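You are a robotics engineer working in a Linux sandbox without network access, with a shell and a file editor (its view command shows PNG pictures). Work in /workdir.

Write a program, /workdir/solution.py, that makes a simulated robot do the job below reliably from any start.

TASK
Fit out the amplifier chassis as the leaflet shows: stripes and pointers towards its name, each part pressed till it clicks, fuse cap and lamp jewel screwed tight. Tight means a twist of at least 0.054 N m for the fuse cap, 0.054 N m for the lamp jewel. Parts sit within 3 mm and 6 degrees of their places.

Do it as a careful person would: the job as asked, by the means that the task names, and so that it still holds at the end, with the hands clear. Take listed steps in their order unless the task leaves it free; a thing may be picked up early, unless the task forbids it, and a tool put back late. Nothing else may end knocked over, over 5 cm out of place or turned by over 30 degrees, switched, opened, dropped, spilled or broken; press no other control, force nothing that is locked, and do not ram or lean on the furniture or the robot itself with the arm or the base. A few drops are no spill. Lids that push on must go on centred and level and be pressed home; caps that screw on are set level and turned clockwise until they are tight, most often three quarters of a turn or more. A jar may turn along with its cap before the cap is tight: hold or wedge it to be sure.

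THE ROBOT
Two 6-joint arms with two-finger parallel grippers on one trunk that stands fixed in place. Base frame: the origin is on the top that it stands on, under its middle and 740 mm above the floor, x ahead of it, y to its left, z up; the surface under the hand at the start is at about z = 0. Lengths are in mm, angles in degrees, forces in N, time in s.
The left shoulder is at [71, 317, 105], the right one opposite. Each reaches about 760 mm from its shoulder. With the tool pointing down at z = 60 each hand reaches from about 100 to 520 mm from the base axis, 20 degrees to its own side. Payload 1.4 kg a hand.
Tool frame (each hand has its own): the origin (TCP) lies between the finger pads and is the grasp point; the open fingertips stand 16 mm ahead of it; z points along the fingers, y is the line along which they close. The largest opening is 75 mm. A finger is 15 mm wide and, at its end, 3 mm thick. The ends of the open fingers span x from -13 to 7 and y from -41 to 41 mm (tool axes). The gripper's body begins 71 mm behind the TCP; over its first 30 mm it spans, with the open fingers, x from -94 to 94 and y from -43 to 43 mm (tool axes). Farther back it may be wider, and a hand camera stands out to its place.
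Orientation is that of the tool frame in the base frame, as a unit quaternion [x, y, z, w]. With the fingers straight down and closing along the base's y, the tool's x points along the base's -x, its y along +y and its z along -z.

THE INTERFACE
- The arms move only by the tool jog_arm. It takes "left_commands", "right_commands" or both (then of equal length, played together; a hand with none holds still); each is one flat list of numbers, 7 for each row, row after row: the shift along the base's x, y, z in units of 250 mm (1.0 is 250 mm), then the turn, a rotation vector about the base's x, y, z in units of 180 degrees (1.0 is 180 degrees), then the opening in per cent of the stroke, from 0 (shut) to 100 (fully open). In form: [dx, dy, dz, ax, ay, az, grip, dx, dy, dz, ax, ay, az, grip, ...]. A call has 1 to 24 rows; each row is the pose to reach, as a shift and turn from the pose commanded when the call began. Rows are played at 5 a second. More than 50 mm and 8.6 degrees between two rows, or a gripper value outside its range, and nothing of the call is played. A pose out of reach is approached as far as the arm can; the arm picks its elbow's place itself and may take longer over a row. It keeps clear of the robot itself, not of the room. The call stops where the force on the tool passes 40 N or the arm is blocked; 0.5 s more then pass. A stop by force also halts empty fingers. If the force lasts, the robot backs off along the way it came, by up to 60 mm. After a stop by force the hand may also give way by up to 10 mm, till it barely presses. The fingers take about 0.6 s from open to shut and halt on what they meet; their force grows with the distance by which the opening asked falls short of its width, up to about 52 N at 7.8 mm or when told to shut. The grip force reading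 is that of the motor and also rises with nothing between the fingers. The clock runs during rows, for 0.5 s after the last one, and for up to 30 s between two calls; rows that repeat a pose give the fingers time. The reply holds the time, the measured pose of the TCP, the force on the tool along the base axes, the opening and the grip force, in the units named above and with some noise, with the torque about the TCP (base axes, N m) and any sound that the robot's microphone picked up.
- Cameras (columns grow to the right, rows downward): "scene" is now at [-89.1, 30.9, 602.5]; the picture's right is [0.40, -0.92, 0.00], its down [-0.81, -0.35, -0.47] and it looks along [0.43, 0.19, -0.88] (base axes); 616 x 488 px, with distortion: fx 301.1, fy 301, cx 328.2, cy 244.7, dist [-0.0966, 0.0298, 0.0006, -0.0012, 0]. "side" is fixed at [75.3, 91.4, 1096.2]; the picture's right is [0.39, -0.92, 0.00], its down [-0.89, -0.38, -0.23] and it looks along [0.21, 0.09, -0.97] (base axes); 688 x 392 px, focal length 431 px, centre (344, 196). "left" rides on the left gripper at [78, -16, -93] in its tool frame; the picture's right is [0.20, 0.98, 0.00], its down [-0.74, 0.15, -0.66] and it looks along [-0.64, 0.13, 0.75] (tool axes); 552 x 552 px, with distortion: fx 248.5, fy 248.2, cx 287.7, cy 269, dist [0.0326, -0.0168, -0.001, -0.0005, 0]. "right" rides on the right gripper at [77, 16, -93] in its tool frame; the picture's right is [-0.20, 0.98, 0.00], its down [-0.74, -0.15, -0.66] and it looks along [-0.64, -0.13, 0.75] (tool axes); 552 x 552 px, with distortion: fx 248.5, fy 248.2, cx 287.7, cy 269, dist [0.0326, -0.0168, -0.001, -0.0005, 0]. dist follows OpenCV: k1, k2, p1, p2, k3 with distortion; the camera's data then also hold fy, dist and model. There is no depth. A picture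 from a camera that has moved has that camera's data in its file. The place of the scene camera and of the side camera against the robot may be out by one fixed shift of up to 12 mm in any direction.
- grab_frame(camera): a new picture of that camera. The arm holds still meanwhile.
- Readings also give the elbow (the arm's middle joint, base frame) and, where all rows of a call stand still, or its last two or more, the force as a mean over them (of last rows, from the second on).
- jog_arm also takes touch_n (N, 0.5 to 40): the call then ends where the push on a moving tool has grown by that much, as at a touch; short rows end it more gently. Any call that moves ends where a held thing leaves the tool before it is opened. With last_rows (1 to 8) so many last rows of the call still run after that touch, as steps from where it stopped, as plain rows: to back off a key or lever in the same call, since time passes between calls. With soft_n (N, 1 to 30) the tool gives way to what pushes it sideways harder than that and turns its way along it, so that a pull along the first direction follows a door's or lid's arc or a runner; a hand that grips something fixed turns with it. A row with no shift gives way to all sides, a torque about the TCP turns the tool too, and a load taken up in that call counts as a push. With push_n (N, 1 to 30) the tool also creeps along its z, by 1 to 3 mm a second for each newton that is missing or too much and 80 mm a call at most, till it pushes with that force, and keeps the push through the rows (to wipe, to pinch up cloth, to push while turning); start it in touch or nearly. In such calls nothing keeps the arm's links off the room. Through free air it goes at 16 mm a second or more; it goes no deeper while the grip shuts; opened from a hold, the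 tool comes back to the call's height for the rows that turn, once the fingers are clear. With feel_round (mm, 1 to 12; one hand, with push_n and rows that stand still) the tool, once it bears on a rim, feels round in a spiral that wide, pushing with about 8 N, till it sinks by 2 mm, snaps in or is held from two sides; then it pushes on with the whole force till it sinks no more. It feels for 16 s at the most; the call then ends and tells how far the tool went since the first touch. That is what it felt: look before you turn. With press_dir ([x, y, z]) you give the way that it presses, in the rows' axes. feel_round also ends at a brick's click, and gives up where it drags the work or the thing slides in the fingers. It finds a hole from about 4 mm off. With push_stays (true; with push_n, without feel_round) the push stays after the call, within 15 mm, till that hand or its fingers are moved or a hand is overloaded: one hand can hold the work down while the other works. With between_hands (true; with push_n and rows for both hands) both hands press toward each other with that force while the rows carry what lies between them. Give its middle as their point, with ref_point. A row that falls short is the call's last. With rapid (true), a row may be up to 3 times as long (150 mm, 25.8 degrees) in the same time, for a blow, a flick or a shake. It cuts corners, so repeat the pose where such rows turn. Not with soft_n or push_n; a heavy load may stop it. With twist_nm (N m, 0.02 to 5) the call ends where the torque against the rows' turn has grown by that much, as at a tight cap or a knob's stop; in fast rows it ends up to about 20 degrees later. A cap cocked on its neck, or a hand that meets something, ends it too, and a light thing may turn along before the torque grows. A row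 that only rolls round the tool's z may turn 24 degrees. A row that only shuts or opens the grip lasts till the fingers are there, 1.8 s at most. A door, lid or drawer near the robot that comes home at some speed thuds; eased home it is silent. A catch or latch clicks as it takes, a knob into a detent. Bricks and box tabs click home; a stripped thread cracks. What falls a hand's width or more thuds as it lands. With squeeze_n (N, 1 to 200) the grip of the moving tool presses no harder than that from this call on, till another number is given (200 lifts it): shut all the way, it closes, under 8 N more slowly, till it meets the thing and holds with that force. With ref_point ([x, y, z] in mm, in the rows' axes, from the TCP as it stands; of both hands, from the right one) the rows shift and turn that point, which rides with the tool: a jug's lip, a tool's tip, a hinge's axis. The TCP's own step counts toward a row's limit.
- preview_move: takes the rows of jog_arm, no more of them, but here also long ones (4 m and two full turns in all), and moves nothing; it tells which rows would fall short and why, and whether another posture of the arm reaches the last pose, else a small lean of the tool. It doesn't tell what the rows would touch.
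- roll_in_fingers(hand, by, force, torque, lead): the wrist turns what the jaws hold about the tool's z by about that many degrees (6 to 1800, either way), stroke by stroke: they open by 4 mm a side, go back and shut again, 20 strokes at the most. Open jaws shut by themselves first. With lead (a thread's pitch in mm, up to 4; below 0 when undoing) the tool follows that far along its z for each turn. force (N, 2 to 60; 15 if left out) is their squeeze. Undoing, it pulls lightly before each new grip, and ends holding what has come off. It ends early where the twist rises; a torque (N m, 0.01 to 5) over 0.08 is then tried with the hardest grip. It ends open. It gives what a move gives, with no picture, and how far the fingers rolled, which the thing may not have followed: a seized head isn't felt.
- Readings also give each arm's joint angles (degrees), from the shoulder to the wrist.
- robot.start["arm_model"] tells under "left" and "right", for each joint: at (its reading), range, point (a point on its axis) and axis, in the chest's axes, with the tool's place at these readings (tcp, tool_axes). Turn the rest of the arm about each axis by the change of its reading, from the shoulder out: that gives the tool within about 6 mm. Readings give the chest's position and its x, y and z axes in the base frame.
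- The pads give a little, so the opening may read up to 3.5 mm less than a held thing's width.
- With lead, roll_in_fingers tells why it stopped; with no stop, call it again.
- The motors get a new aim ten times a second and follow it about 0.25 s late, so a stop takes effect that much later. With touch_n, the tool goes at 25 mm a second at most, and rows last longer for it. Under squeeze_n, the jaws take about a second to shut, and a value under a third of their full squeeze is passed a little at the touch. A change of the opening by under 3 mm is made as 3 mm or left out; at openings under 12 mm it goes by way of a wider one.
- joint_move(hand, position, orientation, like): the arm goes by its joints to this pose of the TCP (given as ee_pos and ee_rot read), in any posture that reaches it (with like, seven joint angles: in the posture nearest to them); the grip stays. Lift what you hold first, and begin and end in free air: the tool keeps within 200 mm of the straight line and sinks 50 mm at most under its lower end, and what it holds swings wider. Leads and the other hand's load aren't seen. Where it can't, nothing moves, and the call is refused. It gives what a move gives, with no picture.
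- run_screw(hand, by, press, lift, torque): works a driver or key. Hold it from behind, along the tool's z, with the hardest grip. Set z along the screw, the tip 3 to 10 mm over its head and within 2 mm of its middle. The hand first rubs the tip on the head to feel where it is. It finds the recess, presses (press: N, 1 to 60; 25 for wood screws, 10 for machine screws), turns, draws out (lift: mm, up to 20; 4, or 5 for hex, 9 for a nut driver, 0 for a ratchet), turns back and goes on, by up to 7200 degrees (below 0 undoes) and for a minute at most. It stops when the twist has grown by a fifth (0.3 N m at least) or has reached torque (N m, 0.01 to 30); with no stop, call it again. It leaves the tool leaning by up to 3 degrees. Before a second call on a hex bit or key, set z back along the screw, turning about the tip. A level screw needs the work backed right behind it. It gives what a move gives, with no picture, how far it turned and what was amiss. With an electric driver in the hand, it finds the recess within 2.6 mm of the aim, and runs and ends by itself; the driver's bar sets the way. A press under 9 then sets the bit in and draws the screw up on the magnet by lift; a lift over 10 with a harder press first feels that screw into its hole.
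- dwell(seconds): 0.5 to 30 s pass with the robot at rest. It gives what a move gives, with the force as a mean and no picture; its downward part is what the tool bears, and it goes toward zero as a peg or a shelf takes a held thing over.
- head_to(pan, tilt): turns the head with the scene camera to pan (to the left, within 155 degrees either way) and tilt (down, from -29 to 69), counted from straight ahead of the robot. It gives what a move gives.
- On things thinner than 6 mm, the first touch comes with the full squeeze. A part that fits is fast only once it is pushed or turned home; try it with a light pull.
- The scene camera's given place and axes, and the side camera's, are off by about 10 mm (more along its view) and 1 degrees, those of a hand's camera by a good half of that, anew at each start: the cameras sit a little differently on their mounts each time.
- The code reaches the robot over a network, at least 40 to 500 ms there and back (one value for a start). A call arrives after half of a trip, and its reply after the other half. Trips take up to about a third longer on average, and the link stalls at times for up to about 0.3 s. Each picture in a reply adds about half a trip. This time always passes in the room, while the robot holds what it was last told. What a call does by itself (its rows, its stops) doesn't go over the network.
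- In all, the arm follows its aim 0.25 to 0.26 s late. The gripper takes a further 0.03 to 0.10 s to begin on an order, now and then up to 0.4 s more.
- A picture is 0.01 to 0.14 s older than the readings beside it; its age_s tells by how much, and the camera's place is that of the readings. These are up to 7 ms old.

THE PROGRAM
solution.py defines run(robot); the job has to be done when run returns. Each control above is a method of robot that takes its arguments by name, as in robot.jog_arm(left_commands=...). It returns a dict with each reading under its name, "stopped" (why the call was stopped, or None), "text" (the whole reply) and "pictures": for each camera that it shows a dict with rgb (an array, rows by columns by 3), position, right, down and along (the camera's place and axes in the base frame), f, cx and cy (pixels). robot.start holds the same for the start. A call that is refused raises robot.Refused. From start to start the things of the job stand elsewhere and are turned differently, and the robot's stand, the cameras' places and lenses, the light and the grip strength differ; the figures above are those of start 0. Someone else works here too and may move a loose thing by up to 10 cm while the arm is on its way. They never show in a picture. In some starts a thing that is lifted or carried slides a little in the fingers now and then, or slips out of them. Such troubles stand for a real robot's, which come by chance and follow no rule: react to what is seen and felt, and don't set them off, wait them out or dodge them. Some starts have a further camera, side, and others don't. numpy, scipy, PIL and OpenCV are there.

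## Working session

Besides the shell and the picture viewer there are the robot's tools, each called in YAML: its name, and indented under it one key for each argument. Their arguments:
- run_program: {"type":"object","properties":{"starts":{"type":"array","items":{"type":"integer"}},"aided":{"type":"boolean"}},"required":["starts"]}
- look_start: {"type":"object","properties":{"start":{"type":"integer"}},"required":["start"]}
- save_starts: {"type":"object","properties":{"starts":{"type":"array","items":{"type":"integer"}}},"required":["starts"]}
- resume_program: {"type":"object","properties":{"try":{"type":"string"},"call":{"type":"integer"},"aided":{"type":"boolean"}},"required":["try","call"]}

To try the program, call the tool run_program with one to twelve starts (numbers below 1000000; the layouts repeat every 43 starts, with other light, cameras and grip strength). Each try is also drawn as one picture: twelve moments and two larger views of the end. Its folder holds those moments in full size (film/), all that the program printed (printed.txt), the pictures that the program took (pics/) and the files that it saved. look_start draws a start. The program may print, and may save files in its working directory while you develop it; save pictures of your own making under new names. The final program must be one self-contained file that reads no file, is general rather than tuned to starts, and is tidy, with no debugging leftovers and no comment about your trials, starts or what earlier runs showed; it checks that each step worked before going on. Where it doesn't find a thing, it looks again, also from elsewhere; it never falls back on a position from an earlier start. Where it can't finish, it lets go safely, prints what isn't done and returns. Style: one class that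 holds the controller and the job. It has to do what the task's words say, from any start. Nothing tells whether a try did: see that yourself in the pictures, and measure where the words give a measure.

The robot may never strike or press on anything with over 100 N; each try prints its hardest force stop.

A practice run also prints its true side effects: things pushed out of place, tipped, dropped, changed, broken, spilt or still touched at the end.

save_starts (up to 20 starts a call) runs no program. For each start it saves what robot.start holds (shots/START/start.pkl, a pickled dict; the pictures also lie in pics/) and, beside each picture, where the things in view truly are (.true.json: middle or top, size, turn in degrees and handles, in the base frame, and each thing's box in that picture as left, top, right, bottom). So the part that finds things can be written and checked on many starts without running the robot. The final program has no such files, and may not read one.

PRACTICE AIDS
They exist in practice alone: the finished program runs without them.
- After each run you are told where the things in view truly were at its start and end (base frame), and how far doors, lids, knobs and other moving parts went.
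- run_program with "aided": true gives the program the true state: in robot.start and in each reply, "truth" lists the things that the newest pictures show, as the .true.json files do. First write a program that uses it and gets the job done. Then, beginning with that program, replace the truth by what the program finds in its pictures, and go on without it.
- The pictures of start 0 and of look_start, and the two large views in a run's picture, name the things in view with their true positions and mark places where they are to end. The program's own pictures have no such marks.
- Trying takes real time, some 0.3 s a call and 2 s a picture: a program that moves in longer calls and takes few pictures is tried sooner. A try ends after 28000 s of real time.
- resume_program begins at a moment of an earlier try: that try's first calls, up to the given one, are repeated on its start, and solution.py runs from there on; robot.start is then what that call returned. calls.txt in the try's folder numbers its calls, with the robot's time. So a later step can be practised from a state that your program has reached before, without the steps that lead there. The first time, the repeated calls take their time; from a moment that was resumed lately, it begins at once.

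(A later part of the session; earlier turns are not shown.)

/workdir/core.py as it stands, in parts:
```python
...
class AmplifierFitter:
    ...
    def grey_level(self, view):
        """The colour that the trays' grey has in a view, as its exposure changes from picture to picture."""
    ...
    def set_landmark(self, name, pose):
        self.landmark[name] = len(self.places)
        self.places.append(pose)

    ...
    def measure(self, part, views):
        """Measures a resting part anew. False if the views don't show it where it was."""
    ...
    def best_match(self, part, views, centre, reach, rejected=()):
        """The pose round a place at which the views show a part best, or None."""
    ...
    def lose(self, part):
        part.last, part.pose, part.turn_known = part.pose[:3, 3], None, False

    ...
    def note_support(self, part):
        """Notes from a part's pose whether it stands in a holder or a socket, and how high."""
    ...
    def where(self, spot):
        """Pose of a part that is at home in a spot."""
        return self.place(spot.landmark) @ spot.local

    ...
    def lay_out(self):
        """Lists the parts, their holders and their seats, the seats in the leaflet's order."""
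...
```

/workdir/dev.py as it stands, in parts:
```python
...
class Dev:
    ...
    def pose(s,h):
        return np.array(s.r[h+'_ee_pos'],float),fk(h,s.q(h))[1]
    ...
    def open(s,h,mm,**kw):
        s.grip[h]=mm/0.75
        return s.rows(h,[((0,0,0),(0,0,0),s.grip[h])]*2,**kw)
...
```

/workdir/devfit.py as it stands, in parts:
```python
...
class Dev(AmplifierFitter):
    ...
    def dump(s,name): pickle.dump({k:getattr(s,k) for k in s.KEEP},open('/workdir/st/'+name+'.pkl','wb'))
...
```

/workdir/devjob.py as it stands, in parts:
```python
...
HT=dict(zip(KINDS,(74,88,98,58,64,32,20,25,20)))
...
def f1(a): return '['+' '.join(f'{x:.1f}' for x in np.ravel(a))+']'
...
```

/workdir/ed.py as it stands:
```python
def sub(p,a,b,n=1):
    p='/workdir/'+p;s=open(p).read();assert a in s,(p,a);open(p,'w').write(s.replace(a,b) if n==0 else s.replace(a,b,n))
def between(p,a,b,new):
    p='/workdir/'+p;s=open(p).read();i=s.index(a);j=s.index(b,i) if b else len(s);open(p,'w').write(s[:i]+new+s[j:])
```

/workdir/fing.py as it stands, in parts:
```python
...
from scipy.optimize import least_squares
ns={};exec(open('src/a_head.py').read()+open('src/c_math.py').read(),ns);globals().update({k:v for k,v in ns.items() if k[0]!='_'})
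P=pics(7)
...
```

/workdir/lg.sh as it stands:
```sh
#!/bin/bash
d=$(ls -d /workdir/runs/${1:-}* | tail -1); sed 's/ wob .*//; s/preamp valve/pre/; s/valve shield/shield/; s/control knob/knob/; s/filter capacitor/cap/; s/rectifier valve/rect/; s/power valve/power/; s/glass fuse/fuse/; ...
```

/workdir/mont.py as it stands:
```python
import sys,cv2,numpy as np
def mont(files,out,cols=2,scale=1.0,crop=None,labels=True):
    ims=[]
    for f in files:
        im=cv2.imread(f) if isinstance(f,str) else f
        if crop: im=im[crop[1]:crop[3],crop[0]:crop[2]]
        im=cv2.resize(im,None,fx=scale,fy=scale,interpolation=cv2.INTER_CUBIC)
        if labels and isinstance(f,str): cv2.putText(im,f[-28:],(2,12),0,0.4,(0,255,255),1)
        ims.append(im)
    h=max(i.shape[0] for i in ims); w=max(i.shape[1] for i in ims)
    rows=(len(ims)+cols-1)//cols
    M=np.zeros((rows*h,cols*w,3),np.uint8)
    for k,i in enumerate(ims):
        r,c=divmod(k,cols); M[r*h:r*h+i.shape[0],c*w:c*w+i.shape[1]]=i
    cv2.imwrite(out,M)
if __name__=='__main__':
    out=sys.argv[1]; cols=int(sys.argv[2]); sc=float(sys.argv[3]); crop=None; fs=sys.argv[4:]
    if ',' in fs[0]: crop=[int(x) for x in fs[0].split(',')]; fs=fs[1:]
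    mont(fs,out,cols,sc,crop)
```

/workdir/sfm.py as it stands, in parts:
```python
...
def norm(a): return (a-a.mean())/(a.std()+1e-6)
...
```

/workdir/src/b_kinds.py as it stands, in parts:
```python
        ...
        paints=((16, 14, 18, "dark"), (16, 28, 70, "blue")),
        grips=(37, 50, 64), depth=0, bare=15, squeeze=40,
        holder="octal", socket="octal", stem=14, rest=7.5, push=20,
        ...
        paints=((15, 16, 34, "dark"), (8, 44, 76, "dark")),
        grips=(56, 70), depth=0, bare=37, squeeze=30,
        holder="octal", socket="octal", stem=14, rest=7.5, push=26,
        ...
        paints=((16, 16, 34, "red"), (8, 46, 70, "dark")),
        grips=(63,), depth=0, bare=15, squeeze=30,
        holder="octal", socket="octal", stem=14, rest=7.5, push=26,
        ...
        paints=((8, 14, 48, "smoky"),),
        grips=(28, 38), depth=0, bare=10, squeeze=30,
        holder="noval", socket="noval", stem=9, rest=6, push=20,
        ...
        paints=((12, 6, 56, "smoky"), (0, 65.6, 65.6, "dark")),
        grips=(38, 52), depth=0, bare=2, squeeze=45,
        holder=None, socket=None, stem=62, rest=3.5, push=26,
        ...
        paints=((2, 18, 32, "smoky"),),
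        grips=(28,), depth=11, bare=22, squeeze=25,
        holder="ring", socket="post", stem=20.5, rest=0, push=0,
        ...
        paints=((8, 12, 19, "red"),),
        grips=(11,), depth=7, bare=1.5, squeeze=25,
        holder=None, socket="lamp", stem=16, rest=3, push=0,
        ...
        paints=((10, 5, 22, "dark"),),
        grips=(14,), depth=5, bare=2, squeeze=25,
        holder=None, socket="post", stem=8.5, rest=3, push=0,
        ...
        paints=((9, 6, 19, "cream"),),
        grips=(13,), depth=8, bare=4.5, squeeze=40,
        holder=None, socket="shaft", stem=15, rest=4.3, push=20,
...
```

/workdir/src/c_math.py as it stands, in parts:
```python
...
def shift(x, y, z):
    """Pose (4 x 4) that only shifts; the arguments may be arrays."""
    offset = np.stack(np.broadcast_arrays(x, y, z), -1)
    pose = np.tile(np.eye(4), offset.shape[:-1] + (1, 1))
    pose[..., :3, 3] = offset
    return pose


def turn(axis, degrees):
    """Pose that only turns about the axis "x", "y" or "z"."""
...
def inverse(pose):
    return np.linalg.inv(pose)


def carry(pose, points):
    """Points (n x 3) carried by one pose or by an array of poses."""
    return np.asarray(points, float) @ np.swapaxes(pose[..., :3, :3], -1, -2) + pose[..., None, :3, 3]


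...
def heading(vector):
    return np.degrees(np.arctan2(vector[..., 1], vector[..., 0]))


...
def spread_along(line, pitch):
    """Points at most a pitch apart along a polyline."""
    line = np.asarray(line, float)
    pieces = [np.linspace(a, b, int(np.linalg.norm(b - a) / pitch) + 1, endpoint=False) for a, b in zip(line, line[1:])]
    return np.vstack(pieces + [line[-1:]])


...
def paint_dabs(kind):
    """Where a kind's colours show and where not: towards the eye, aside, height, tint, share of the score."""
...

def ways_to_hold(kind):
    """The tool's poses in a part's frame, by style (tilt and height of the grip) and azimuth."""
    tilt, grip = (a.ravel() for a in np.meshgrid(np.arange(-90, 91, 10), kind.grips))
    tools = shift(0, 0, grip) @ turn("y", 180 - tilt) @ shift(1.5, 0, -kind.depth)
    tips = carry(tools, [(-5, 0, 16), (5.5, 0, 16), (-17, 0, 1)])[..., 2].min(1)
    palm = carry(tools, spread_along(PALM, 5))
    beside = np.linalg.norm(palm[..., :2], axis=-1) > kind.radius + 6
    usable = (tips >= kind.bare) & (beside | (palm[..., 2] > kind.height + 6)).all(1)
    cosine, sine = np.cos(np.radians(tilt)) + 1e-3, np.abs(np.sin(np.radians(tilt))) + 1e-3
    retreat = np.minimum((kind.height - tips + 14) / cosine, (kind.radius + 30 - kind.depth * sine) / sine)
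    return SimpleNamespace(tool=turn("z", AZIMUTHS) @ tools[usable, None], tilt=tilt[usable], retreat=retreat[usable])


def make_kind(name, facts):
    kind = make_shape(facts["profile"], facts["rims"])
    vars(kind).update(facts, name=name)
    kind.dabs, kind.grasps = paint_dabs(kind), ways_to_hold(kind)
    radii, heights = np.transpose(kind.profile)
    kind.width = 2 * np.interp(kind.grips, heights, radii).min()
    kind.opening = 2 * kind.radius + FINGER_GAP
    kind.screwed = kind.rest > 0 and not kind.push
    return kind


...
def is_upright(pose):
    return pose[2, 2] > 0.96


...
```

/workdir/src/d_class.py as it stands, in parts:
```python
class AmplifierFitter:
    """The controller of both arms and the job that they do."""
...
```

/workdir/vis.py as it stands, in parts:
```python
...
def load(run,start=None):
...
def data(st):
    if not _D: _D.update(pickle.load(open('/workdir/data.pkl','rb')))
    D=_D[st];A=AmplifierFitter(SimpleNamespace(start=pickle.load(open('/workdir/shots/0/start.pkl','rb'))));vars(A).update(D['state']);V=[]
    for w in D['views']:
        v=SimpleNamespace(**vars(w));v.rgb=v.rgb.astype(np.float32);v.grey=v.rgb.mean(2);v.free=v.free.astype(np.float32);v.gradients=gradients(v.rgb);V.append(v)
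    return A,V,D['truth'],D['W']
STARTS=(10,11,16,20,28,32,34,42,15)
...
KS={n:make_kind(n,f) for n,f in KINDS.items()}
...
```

View /workdir/runs/029_start24/film.png

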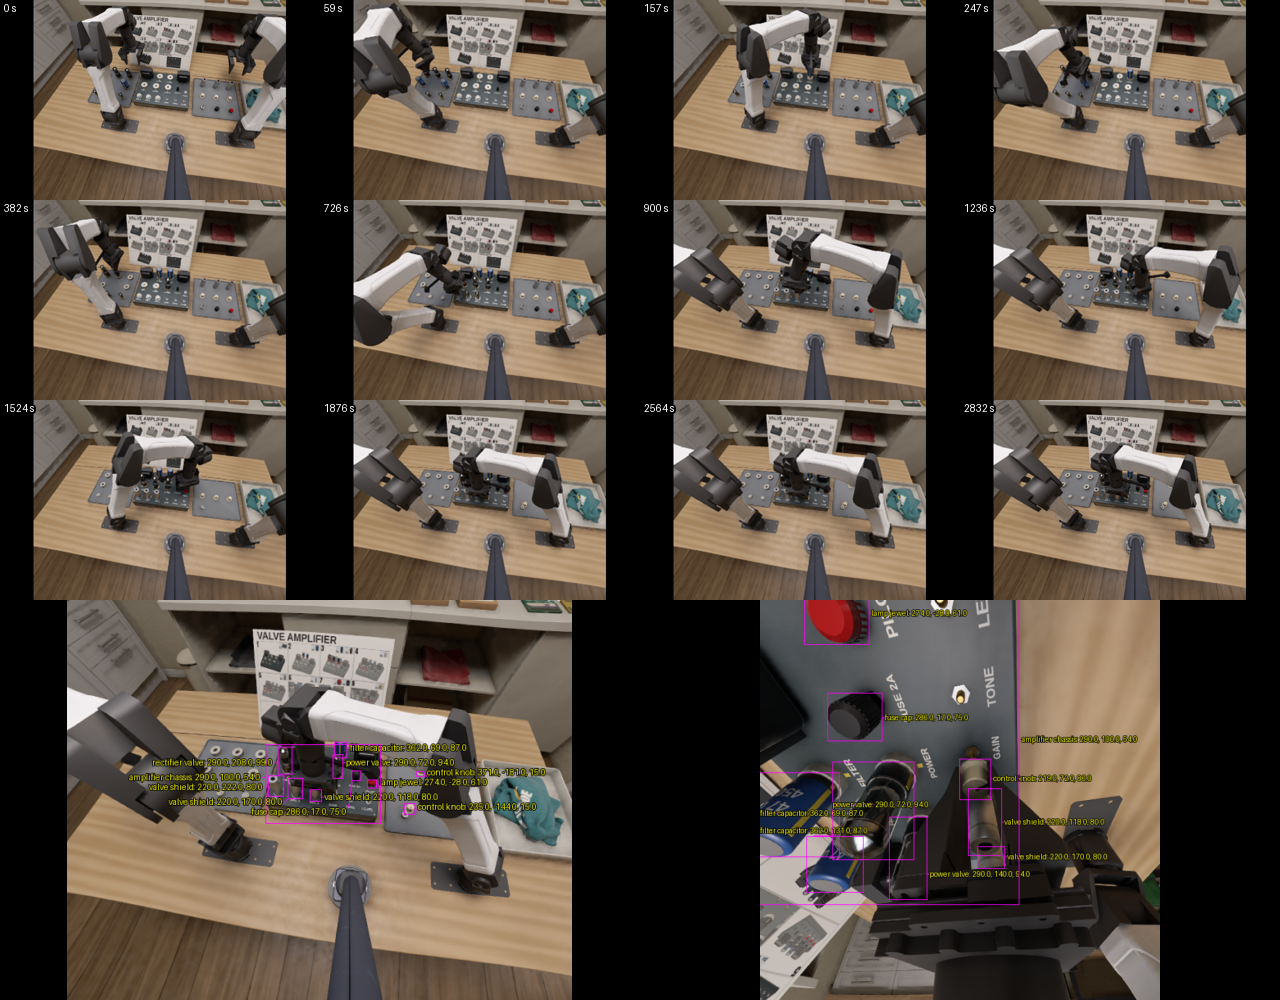

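```bash
cd /workdir && sed -n 60,100p vis.py; cat lab.py | head -30; ls runs | tr '\n' ' '; ./lg.sh 029_start1 | head -40 | cut -c1-170; ./lg.sh 029_start1 | tail -12 | cut -c1-170
```

```text
        v=SimpleNamespace(**vars(w));v.rgb=v.rgb.astype(np.float32);v.grey=v.rgb.mean(2);v.free=v.free.astype(np.float32);v.gradients=gradients(v.rgb);V.append(v)
    return A,V,D['truth'],D['W']
STARTS=(10,11,16,20,28,32,34,42,15)
_C=[]
def close(run=None,n=None):
    if not _C: _C.extend(pickle.load(open('/workdir/close.pkl','rb')))
    out=[]
    for w in _C:
        if (run is None or w.run==run) and (n is None or w.n in np.atleast_1d(n)):
            v=SimpleNamespace(**vars(w));v.rgb=v.rgb.astype(np.float32);v.grey=v.rgb.mean(2);v.free=v.free.astype(np.float32);v.gradients=gradients(v.rgb);out.append(v)
    return out
KS={n:make_kind(n,f) for n,f in KINDS.items()}
def standing(v,t):
    return v.W@shift(*t['centre'])@shift(0,0,-HT[t['name']]/2)@turn('z',t['yaw']+90)
def overlay(v,k,P,n=420,crop=0.3,half=None,c=(0,255,0),label=''):
    im,pr=vcam(v,carry(P,[(0,0,k.height/2)])[0],half or max(k.height*0.55,k.radius*1.5)+4,n=n,up=P[:3,2]+1e-3)
    im=gain(im,0.55);e=carry(inverse(P),[v.pose[:3,3]])[0]
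    p,_=body_outline(k,e)
    if k.stripe: p=np.vstack([p,stripe_outline(k)[0]])
    p=p[~behind_body(k,p,e)]
    for u in pr(carry(P,p)): cv2.circle(im,tuple(int(round(x*4)) for x in u),3,c,-1,cv2.LINE_AA,2)
    return lab(np.ascontiguousarray(im[:,int(n*(.5-crop)):int(n*(.5+crop))]),label)
def grid(ims,cols,name='v/a.png'):
    ims=list(ims)+[ims[0]*0]*(-len(ims)%cols)
    cv2.imwrite(name,np.vstack([np.hstack(ims[i:i+cols]) for i in range(0,len(ims),cols)]))
HT=dict(zip(KINDS,(74,88,98,58,64,32,20,25,20)))
from dev import *
from PIL import Image,ImageDraw,ImageFont
from mont import mont
poses,F,T,SZ,names,O=pickle.load(open('sfm.pkl','rb'))
def hershey(t,w,h,shape,th):
    im=np.zeros((120,700),np.uint8);cv2.putText(im,t,(20,90),cv2.FONT_HERSHEY_SIMPLEX,3,255,th,cv2.LINE_AA);return im
def pil(t,w,h,shape,th):
    im=Image.new('L',(700,140));ImageDraw.Draw(im).text((20,10),t,fill=255,font=ImageFont.load_default(90),stroke_width=th);return np.array(im)
out=[]
for k in range(13):
    t=T[k].astype(np.float32);b=t>(t.max()+np.percentile(t,20))/2
    ys,xs=np.nonzero(b);h=(ys.max()-ys.min()+1)/4;w=(xs.max()-xs.min()+1)/4;o=[]
    row=[t]
    for fn,ths in ((hershey,(9,13)),(pil,(2,4))):
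        for th in ths:
            im=fn(names[k],w,h,t.shape,th);x,y,ww,hh=cv2.boundingRect((im>100).astype(np.uint8));im=cv2.resize(im[y:y+hh,x:x+ww],(int(w*4),int(h*4)),interpolation=cv2.INTER_AREA)
            im=cv2.GaussianBlur(cv2.copyMakeBorder(im,6,6,3,3,0).astype(np.float32),(0,0),1.6)
            S=cv2.matchTemplate(cv2.copyMakeBorder(t,8,8,8,8,cv2.BORDER_REPLICATE),im,cv2.TM_CCOEFF_NORMED);o.append(S.max())
    print(names[k],w,h,np.array(o))
for k in (13,15,16,18,20): out.append(cv2.normalize(T[k],None,0,255,cv2.NORM_MINMAX).astype(np.uint8))
P=pics(6)
def C(i): return Cam(P[i][3],*poses[i])
ims=[C(26).ortho(320,364,222,266,59.05,0.11),C(15).ortho(393,437,212,256,59,0.11),C(25).ortho(249,293,200,244,56.2,0.11),C(24).ortho(249,293,100,144,62,0.11)]
mont([i[:,:,::-1] for i in ims],'v/a.png',4,1)
002_start1 005_start0 006_start0 007_start0 008_start15 008_start42 009_start10 009_start11 009_start16 009_start20 009_start28 009_start32 009_start34 010_start0 011_start0 012_start0 013_start0 014_start0 015_start0 016_start0 017_start0 018_start0 019_start0 020_start0 021_start0 022_start0 023_start0 024_start0 025_start0 026_start0 027_start0 028_start0 029_start1 029_start24 029_start3  42 83s m True 0.84 0.68 cap at [-0.1 230.1 -42.8] yaw 9 | err [-0.1 0.1 0.2] T 10 tilt 0 foot -43 marks 0
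 42 83s m True 0.69 0.65 cap at [-0.2 390.2 -42.9] yaw 3 | err [-0.2 0.2 0.1] T 3 tilt 0 foot -43 marks 0
 42 83s m True 0.73 0.55 power at [77 230.2 -42.8] yaw -9 | err [-0.1 0.2 0.2] T -5 tilt 0 foot -43 marks 0
 42 83s m True 0.62 0.55 power at [76.9 310.2 -43] yaw -9 | err [-0.2 0.3 0] T -7 tilt 0 foot -43 marks 0
 42 83s m False 0.03 0.19 rect at [76.8 390.2 -43] yaw 0 | err [19.7 -33.9 33] T -22 tilt 86 foot -52 marks 0
 42 83s m True 0.75 0.53 pre at [-77.2 230 -40.9] yaw 54 | err [-0.2 0 0.1] T 8 tilt 0 foot -41 marks 0
 42 83s m True 0.77 0.64 pre at [-77.1 310 -40.9] yaw 57.3 | err [-0.1 0 0.1] T -12 tilt 0 foot -41 marks 0
 42 83s m True 0.89 0.59 pre at [-77.1 390 -41] yaw 0 | err [-0.1 0 0] T 9 tilt 0 foot -41 marks 0
 42 83s m True 0.80 0.39 shield at [77.3 -230.4 -44.8] yaw -0.2 | err [0.3 -0.4 0.2] T 7 tilt 0 foot -45 marks 0
 42 83s m True 0.79 0.37 shield at [77 -310.5 -45.1] yaw -0.2 | err [0 -0.4 -0.1] T -1 tilt 0 foot -45 marks 0
 42 83s m True 0.66 0.43 shield at [76.3 -390.2 -44.8] yaw -0.2 | err [-0.7 -0.2 0.2] T -5 tilt 0 foot -45 marks 0
 42 83s m True 0.27 0.42 fuse at [-76.6 -229.8 -44.9] yaw -0.2 | err [0.4 0.2 0.1] T 0 tilt 0 foot -45 marks 0
 42 83s m True 0.89 0.63 jewel at [-77 -389.9 -44.5] yaw -0.2 marks 0
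 42 83s m True 0.91 0.66 fuse cap at [-77.2 -309.9 -44.4] yaw -0.2 | err [-0.2 0.1 0.1] T 0 tilt 0 foot -45 marks 0
 42 83s m True 0.92 0.60 knob at [0.3 -230.1 -44.5] yaw -5.7 | err [0.3 -0.1 0.5] T -5 tilt 0 foot -45 known marks 0
 42 83s m True 0.93 0.62 knob at [0 -310.2 -44.4] yaw -5.7 | err [0 -0.2 0.6] T -6 tilt 0 foot -45 known marks 0
 42 83s m True 0.83 0.64 knob at [-0.2 -390.2 -44.1] yaw -2.2 | err [-0.2 -0.2 0.9] T -1 tilt 0 foot -45 known marks 0
 51 106s m True 0.62 0.39 rect at [6.9 423.8 -30.8] yaw -4.3 tilt 82.8 | err [-1.5 -0.1 2.3] T -22 tilt 86 foot -52 marks 0
 51 106s === seat 0 cap cpu 17
 55 113s m True 0.69 0.53 cap at [0.1 230.2 -43.1] yaw 9.1 | err [0.1 0.3 -0.1] T 10 tilt 0 foot -43 known marks 0
 59 120s m True 0.73 0.52 cap at [0.3 390.2 -43.1] yaw 3 | err [0.2 0.2 -0.1] T 3 tilt 0 foot -43 known marks 0
 59 120s plan cap [0.1 230.3 -43.1] left cost 4.2 tilt 10 az 0 h 64 yaw 0 final 0.2s
 59 120s plan cap [0.3 390.2 -43.1] left cost 4.9 tilt 10 az 30 h 64 yaw 0 final 0.2s
 59 120s PICK left cap at [0.1 230.3 -43.1] yaw 9.1 | err [0.1 0.3 -0.1] T 10 tilt 0 foot -43
 63 128s m True 0.68 0.53 cap at [0.2 230.1 -43.1] yaw 9 | err [0.1 0.1 -0.1] T 10 tilt 0 foot -43 known marks 2
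 66 134s m True 0.63 0.44 cap at [0.4 230.1 -43.1] yaw 8.9 | err [0.4 0.1 -0.1] T 10 tilt 0 foot -43 known marks 0
 68 138s opening 31.6
 68 138s PUT [72 -31 0] yaw 0
 72 149s held cap at [71.8 -30.8 23.6] yaw 0.2 tilt 0.2 | err [-0.2 0.1 -0.4] T 1 tilt 1 foot 23 sup 0.53 0.53 apart 0.5 marks 4
 76 158s held cap at [72.3 -32 17.2] yaw 0 | err [0.3 0 0.2] T 0 tilt 0 foot 17 sup 0.54 0.53 apart 0.4 marks 4
 78 164s lower [0.9 -0.9 9.5] F [-1.5 0 1.6]
 78 164s gap [0.9 -0.9 9.5] F [-1.5 0 1.6]
 79 166s gap [0.4 -1 4.9] F [1.3 0.2 7]
 80 168s gap [0.1 -0.8 3.3] F [1.2 0 12.8]
 81 170s gap [0.1 -0.6 1.9] F [0.5 0.6 15.4]
 82 172s ! heard: snap
 83 174s gap [0.3 -0.9 -0.1] F [-1.3 0.5 -2.1]
 83 174s press True [0.3 -0.9 -0.1]
 87 178s m True 0.45 0.52 cap at [72 -31 0] yaw 0.2 | err [0 -0.1 0] T 1 tilt 0 foot 0 known marks 4
 87 178s === seat 1 cap cpu 20
 177 370s plan rect NONE 0.1s
 177 370s SETBACK no hand can bring a rect to its place
 177 370s === seat 4 rect cpu 29
 177 370s plan rect NONE 0.1s
 177 370s plan rect NONE 0.1s
 177 370s SETBACK no hand can bring a rect to its place
 177 370s === seat 4 rect cpu 29
 177 370s plan rect NONE 0.1s
 177 370s plan rect NONE 0.1s
 177 370s SETBACK no hand can bring a rect to its place
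 177 370s exit
 177 370s done 4 cpu 29
```

```bash
cd /workdir && python3 - <<'E'
import json,glob
for s in range(43):
    things={}
    for f in glob.glob(f'shots/{s}/pics/*.true.json'):
        t=json.load(open(f)); t=t['things'] if isinstance(t,dict) else t
        for x in t: things[(x['name'],tuple(x['centre']))]=x
    ch=[x for x in things.values() if 'chassis' in x['name']]
    out=[f"{x['name'].split()[0][:5]} {x['centre'][0]-ch[0]['centre'][0]:.0f},{x['centre'][1]-ch[0]['centre'][1]:.0f},{x['centre'][2]:.0f} y{x['yaw']:.0f} t{x['tilt']}" for x in things.values() if x.get('tilt',0)>3] if ch else '?'
    if out: print(s,ch[0]['centre'][:2] if ch else '',' | '.join(out))
E
```

```text
0  ?
1  ?
2  ?
3  ?
4  ?
5  ?
6  ?
7  ?
8  ?
9  ?
10  ?
11  ?
12  ?
13  ?
14  ?
15  ?
16  ?
17  ?
18  ?
19  ?
20  ?
21  ?
22  ?
23  ?
24  ?
25  ?
26  ?
27  ?
28  ?
29  ?
30  ?
31  ?
32  ?
33  ?
34  ?
35  ?
36  ?
37  ?
38  ?
39  ?
40  ?
41  ?
42  ?
```

```bash
cd /workdir && ls shots/1 shots/1/pics; python3 - <<'E'
import json,glob
LAY={(290,100):(7,24),(290,150):(9,29,35),(290,200):(16,21,37),(290,250):(3,),(340,0):(6,15,20,31,32),(340,100):(13,42),(340,150):(14,26,28,41),(340,200):(0,4,5,8,12,17,18,19,23,25,27,33,39,40),(340,250):(1,2,11,22,30,34,36,38),(340,300):(10,)}
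L={s:k for k,v in LAY.items() for s in v}
for s in range(43):
    things={}
    for f in glob.glob(f'shots/{s}/pics/*.true.json'):
        t=json.load(open(f)); t=t['things'] if isinstance(t,dict) else t
        for x in t: things[(x['name'],tuple(x['centre']))]=x
    c=L[s]
    out=[f"{x['name'].split()[0][:5]} {x['centre'][0]-c[0]:.0f},{x['centre'][1]-c[1]:.0f},{x['centre'][2]:.0f} y{x['yaw']:.0f} t{x['tilt']}" for x in things.values() if x.get('tilt',0)>3]
    if out: print(s,c,' | '.join(out))
E
```

```text
shots/1:
pics
start.pkl

shots/1/pics:
000_left.json
000_left.png
000_left.true.json
000_right.json
000_right.png
000_right.true.json
000_scene.json
000_scene.png
000_scene.true.json
000_side.json
000_side.png
000_side.true.json
1 (340, 250) recti 57,424,23 y-112 t86
2 (340, 250) recti 61,421,23 y-73 t86
4 (340, 200) recti 60,420,23 y-75 t86
5 (340, 200) filte -12,423,21 y-89 t90 | recti 80,423,24 y-66 t86
6 (340, 0) recti 80,431,25 y-117 t97
7 (290, 100) filte -13,423,21 y-82 t90
8 (340, 200) filte -13,423,21 y-89 t90 | power 84,355,21 y89 t92
9 (290, 150) filte 8,423,21 y-89 t90
10 (340, 300) recti 60,428,25 y-87 t93 | power 81,369,33 y132 t73
11 (340, 250) filte -2,428,21 y90 t90 | recti 108,323,24 y-159 t86
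13 (340, 100) recti 82,424,23 y-87 t86
14 (340, 150) filte 18,422,21 y-96 t90
15 (340, 0) recti -1,569,19 y130 t86
16 (290, 200) recti 96,420,24 y118 t86 | power 2,486,16 y95 t92
18 (340, 200) recti 73,543,19 y27 t86
20 (340, 0) recti 89,430,25 y-43 t96 | power 82,355,21 y-83 t92
21 (290, 200) filte -16,422,21 y-84 t90
22 (340, 250) recti 70,423,23 y-72 t86
23 (340, 200) filte 11,422,23 y-82 t92
26 (340, 150) recti 54,422,23 y-97 t86 | power 84,356,21 y-101 t92
27 (340, 200) power 85,351,21 y65 t92
28 (340, 150) recti 5,430,26 y-74 t94 | power 87,342,21 y-105 t92
29 (290, 150) recti 67,422,24 y6 t86
31 (340, 0) recti 101,414,26 y-94 t92
32 (340, 0) filte 7,533,17 y-86 t90 | recti 104,349,25 y-80 t95
33 (340, 200) filte 4,424,21 y-173 t90
34 (340, 250) filte 34,426,21 y-87 t90 | recti 109,419,25 y-20 t95
35 (290, 150) filte 40,415,22 y-177 t90
36 (340, 250) filte 0,424,21 y102 t90
37 (290, 200) recti 72,424,23 y-76 t86
39 (340, 200) recti 73,423,23 y124 t86
40 (340, 200) recti 58,426,24 y83 t86
41 (340, 150) recti 92,420,24 y-105 t85
42 (340, 100) filte 99,461,24 y50 t103 | recti 45,477,21 y18 t101 | power 85,342,21 y-98 t92
```

```bash
cd /workdir && cat > mklying.py <<'E'
"""poses of toppled parts in the chassis frame, from the stored survey views"""
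from rv import *
out={}
for st in STARTS:
    A,V,truth,W=data(st)
    A.kinds=KS;A.parts=[];A.seats=[];A.holders=[];A.lay_out();A.greys={h:[] for h in HANDS}
    for v in V: v.grey_level=A.grey_level(v)
    for p in A.parts: p.pose=A.where(p.slot);A.note_support(p)
    near=lambda p:[v for v in V if v.hand==p.slot.landmark][-5:]
    miss=[p for p in A.parts if not A.measure(p,near(p))]
    for p in miss: A.lose(p)
    for p in miss:
        T=A.best_match(p,near(p),p.last,280);p.pose=T
        if T is None: print(st,p.kind.name,'none');continue
        L=inverse(A.chassis)@T;c=carry(L,[(0,0,HT[p.kind.name]/2)])[0]
        print(st,p.kind.name,f1(c+[0,0,50]),'axis',round(heading(L[:3,2])),'tilt',round(np.degrees(np.arccos(L[2,2]))))
        out.setdefault(st,{})[A.parts.index(p) if 0 else [k for k,q in enumerate(A.parts) if q is p][0]]=L
pickle.dump(out,open('lying.pkl','wb'))
E
time python3 mklying.py
```

```text
10 power valve [79.8 371.9 35.0] axis 88 tilt 74
10 rectifier valve [57.6 432.0 26.0] axis -13 tilt 92
11 filter capacitor [-0.6 231.5 41.2] axis 140 tilt 0
11 rectifier valve [107.5 324.8 25.2] axis -66 tilt 84
16 power valve [8.0 487.0 8.8] axis -178 tilt 106
16 rectifier valve [94.6 420.0 25.0] axis -16 tilt 84
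20 filter capacitor [10.2 427.0 42.0] axis 142 tilt 0
20 power valve [81.4 354.6 22.1] axis -161 tilt 91
20 rectifier valve none
28 power valve [87.9 342.0 24.4] axis 175 tilt 90
28 rectifier valve [5.8 429.8 29.7] axis -153 tilt 89
32 filter capacitor [8.1 532.9 17.8] axis -175 tilt 89
32 rectifier valve [104.1 350.2 28.3] axis -165 tilt 91
34 filter capacitor [34.3 425.6 24.5] axis -176 tilt 89
34 rectifier valve [106.6 419.4 28.7] axis -81 tilt 93
42 filter capacitor [97.8 459.9 25.8] axis 59 tilt 104
42 power valve [83.5 342.8 21.3] axis -20 tilt 92
42 rectifier valve [45.3 475.6 22.9] axis 117 tilt 100
15 rectifier valve [-3.4 569.4 19.2] axis 37 tilt 85
real	1m57.103s
user	3m22.015s
sys	0m0.599s
```

```bash
cd /workdir && cat > tplan.py <<'E'
"""dry run of the planner on the toppled layouts"""
from rv import *
import json,sys,time
LAY={(290,100):(7,24),(290,150):(9,29,35),(290,200):(16,21,37),(290,250):(3,),(340,0):(6,15,20,31,32),(340,100):(13,42),(340,150):(14,26,28,41),(340,200):(0,4,5,8,12,17,18,19,23,25,27,33,39,40),(340,250):(1,2,11,22,30,34,36,38),(340,300):(10,)}
L={s:k for k,v in LAY.items() for s in v}
LY=pickle.load(open('lying.pkl','rb'))
IDX={'filter capacitor':1,'rectifier valve':4,'power valve':3}
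def toppled(s):
    things={}
    for f in glob.glob(f'shots/{s}/pics/*.true.json'):
        t=json.load(open(f)); t=t['things'] if isinstance(t,dict) else t
        for x in t: things[(x['name'],tuple(x['centre']))]=x
    return [x for x in things.values() if x.get('tilt',0)>3]
def world(s,flip=0):
    A=AmplifierFitter(SimpleNamespace(start=pickle.load(open('/workdir/shots/0/start.pkl','rb'))))
    ch=shift(*L[s],50);A.set_landmark('chassis',ch)
    for hand,side in HANDS.items(): A.set_landmark(hand,ch@shift(0,-side*TRAY_OFFSET,-CHASSIS_TOP))
    A.lay_out()
    for p in A.parts: p.pose=A.where(p.slot);A.note_support(p);p.turn_known=True
    for x in toppled(s):
        k=IDX[x['name']];p=A.parts[k];known=LY.get(s,{}).get(k)
        head=heading(known[:3,2]) if known is not None and known[2,2]<0.5 else 180*flip
        p.pose=shift(*x['centre'])@turn('z',head)@turn('y',x['tilt'])@shift(0,0,-HT[x['name']]/2);A.note_support(p);p.turn_known=False
    return A
def desc(A,m):
    g=m.grasp;P=inverse(A.chassis)@A.where(m.spot)
    return f"{m.part.kind.name[:3]}:{m.hand[0]} c{m.cost:.0f} t{np.degrees(np.arccos(-g[2,2])):.0f} h{g[2,3]:.0f}"+('' if m.spot.final else f"->{'up' if is_upright(P) else 'ly'}({P[0,3]:.0f},{P[1,3]:.0f})")
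def dry(A,upto=17,verbose=False):
    out=[];rng=np.random.default_rng(1)
    for step in A.steps():
        for n in range(12*len(step)):
            seats=[s for s in step if not s.done]
            if not seats or sum(s.done for s in A.seats)>=upto: break
            m=A.choose_move(seats)
            if m is None: return out+['STUCK '+seats[0].kind.name]
            if verbose or not m.spot.final or m.cost>25: out.append(desc(A,m))
            p=m.part;p.pose=A.where(m.spot)@turn('z',m.yaw)
            if m.spot.final: m.spot.done=True
            A.note_support(p)
            if is_upright(p.pose) and not p.turn_known: p.pose=p.pose@turn('z',rng.uniform(0,360));p.turn_known=True
        else: return out+['LOOP']
    return out
def one(a):
    t=time.time();r=dry(world(*a[:2]),a[2]);return f'{a[:2]} {L[a[0]]} {time.time()-t:.0f}s '+' | '.join(r)
if __name__=='__main__':
    from multiprocessing import Pool
    upto=int(sys.argv[1]);starts=[int(x) for x in sys.argv[2:]] or [s for s in range(43) if toppled(s)]
    jobs=[(s,f,upto) for s in starts for f in ((0,) if s in LY and s not in (11,20) or not toppled(s) else (0,1))]
    with Pool(2) as P:
        for r in P.imap(one,jobs): print(r,flush=True)
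E
cat > /tmp/e2.py <<'E'
import sys; sys.path.insert(0,'/workdir')
from ed import *
c='src/c_math.py'
between(c,'def ways_to_hold','def make_kind','''def ways_to_hold(kind, styles):
    """The tool's poses in a part's frame, by style (tilt, height and depth of the grip) and azimuth."""
    tilt, grip, depth = np.transpose(list(styles))
    tools = shift(0, 0, grip) @ turn("y", 180 - tilt) @ shift(1.5, 0, -depth)
    tips = carry(tools, [(-5, 0, 16), (5.5, 0, 16), (-17, 0, 1)])[..., 2].min(1)
    palm = carry(tools, spread_along(PALM, 5))
    beside = np.linalg.norm(palm[..., :2], axis=-1) > kind.radius + 6
    usable = (beside | (np.abs(palm[..., 2] - kind.height / 2) > kind.height / 2 + 6)).all(1)
    cosine, sine = np.abs(np.cos(np.radians(tilt))) + 1e-3, np.abs(np.sin(np.radians(tilt))) + 1e-3
    lengthwise = np.where(np.abs(tilt) < 90, kind.height - tips, grip + 16) + 14
    retreat = np.minimum(lengthwise / cosine, (kind.radius + 30 - depth * sine) / sine)
    width = 2 * np.interp(grip, *np.transpose(kind.profile)[::-1])
    return SimpleNamespace(tool=turn("z", AZIMUTHS) @ tools[usable, None], tilt=tilt[usable], retreat=retreat[usable],
                           width=width[usable], seating=(tips >= kind.bare)[usable])


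''')
between(c,'    kind.dabs, kind.grasps','    kind.opening','''    kind.dabs = paint_dabs(kind)
    styles = list(product(range(-90, 91, 10), kind.grips, [kind.depth]))
    kind.grasps = ways_to_hold(kind, styles)
    styles += product([*range(-130, -40, 10), *range(50, 131, 10)], kind.side_grips, [min(9, 12 - kind.radius / 2 + 6)])
    kind.side_grasps = ways_to_hold(kind, styles)
    kind.width = kind.side_grasps.width.min()
''')
k='src/b_kinds.py'
sub(k,'grips=(37, 50, 64), depth','grips=(37, 50, 64), side_grips=(27, 39, 52, 66), depth')
sub(k,'grips=(56, 70), depth','grips=(56, 70), side_grips=(26, 48, 60, 72), depth')
sub(k,'grips=(63,), depth','grips=(63,), side_grips=(25, 63, 84), depth')
sub(k,'grips=(28, 38), depth','grips=(28, 38), side_grips=(18, 29, 40), depth')
sub(k,'grips=(38, 52), depth','grips=(38, 52), side_grips=(20, 38, 56), depth')
sub(k,'grips=(28,), depth','grips=(28,), side_grips=(16, 27), depth')
sub(k,'grips=(11,), depth','grips=(11,), side_grips=(10,), depth')
sub(k,'grips=(14,), depth','grips=(14,), side_grips=(12,), depth')
sub(k,'grips=(13,), depth','grips=(13,), side_grips=(13,), depth')
E
python3 /tmp/e2.py; python3 - <<'E'
import re
print(open('/workdir/src/h_move.py').read()[:2600])
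E
```

```text
    # ------------------------------------------------------------ choosing a move

    def where(self, spot):
        """Pose of a part that is at home in a spot."""
        return self.place(spot.landmark) @ spot.local

    def fixture_pose(self, spot):
        return self.place(spot.landmark) @ spot.fixture.local

    def grasp_costs(self, hand, kind, grasps, pose, layers, rise, push=0.0):
        """What each grasp of a part at this pose costs; infinite if it can't be made.

        The hand comes and goes along its fingers, the part goes straight up or down by the rise."""
        tools = pose @ grasps.tool
        stations = np.stack([*(tools @ shift(0, 0, -share * grasps.retreat)[:, None] for share in (0, 0.5, 1)),
                             shift(0, 0, rise / 2) @ tools, shift(0, 0, rise) @ tools], -3)
        joints = self.joints_for(hand, stations)
        room = self.joint_room(hand, joints).min(-1)
        strain = np.zeros(room.shape)
        if push:
            lead = GIVE * self.levers(hand, joints[..., 0, :], inverse(grasps.tool)[..., :3, 3])
            pushing = joints[..., 0, :] + (push + 6) * lead
            camera = carry(self.links(hand, pushing)[-1], box_points(*HAND_BOXES[2], 35)) - self.base[hand]
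            room = np.minimum(room, self.joint_room(hand, pushing))
            strain = self.strain(hand, joints[..., 0, :], pushing)
            room[(np.linalg.norm(camera[..., :2], axis=-1).min(-1) < 62) | (strain > 1.05)] = -1
        usable = room > 1.5
        margin = np.full(room.shape, -99.0)
        margin[usable] = clearance(layers, stations[usable], gripper_points(kind.opening)).min(-1)
        cost = 10 / (1 + margin.clip(0) / 1.5) + 4 / (1 + room.clip(0) / 4) + (grasps.tilt[:, None] / 45) ** 2 + 5 * strain ** 3
        return np.where(margin >= 0, cost + self.doubt * self.rng.uniform(size=cost.shape), np.inf)

    def has_room(self, kind, spot, layers):
        """Whether a part fits into a spot and can be lowered into it."""
        pose = self.where(spot)
        body = carry(pose, kind.hull)
        body = body[(kind.hull[:, 2] > spot.sunk + 4) & (body[:, 2] > self.ground(pose[None, :3, 3])[0] + 6)]
        return not len(body) or clearance(layers, np.eye(4), body) >= 2

    def free_spots(self, part, layers, lying):
        """Some bare places, well apart, where a part could be stood or laid."""
        kind, spots = part.kind, []
        grid = carry(self.chassis, level_grid((-30, 30, 0), 160, 480, 10).reshape(-1, 3))
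        grid[:, 2] = self.ground(grid)
        bare = layers[-1][map_cells(grid)] < grid[:, 2] 
```

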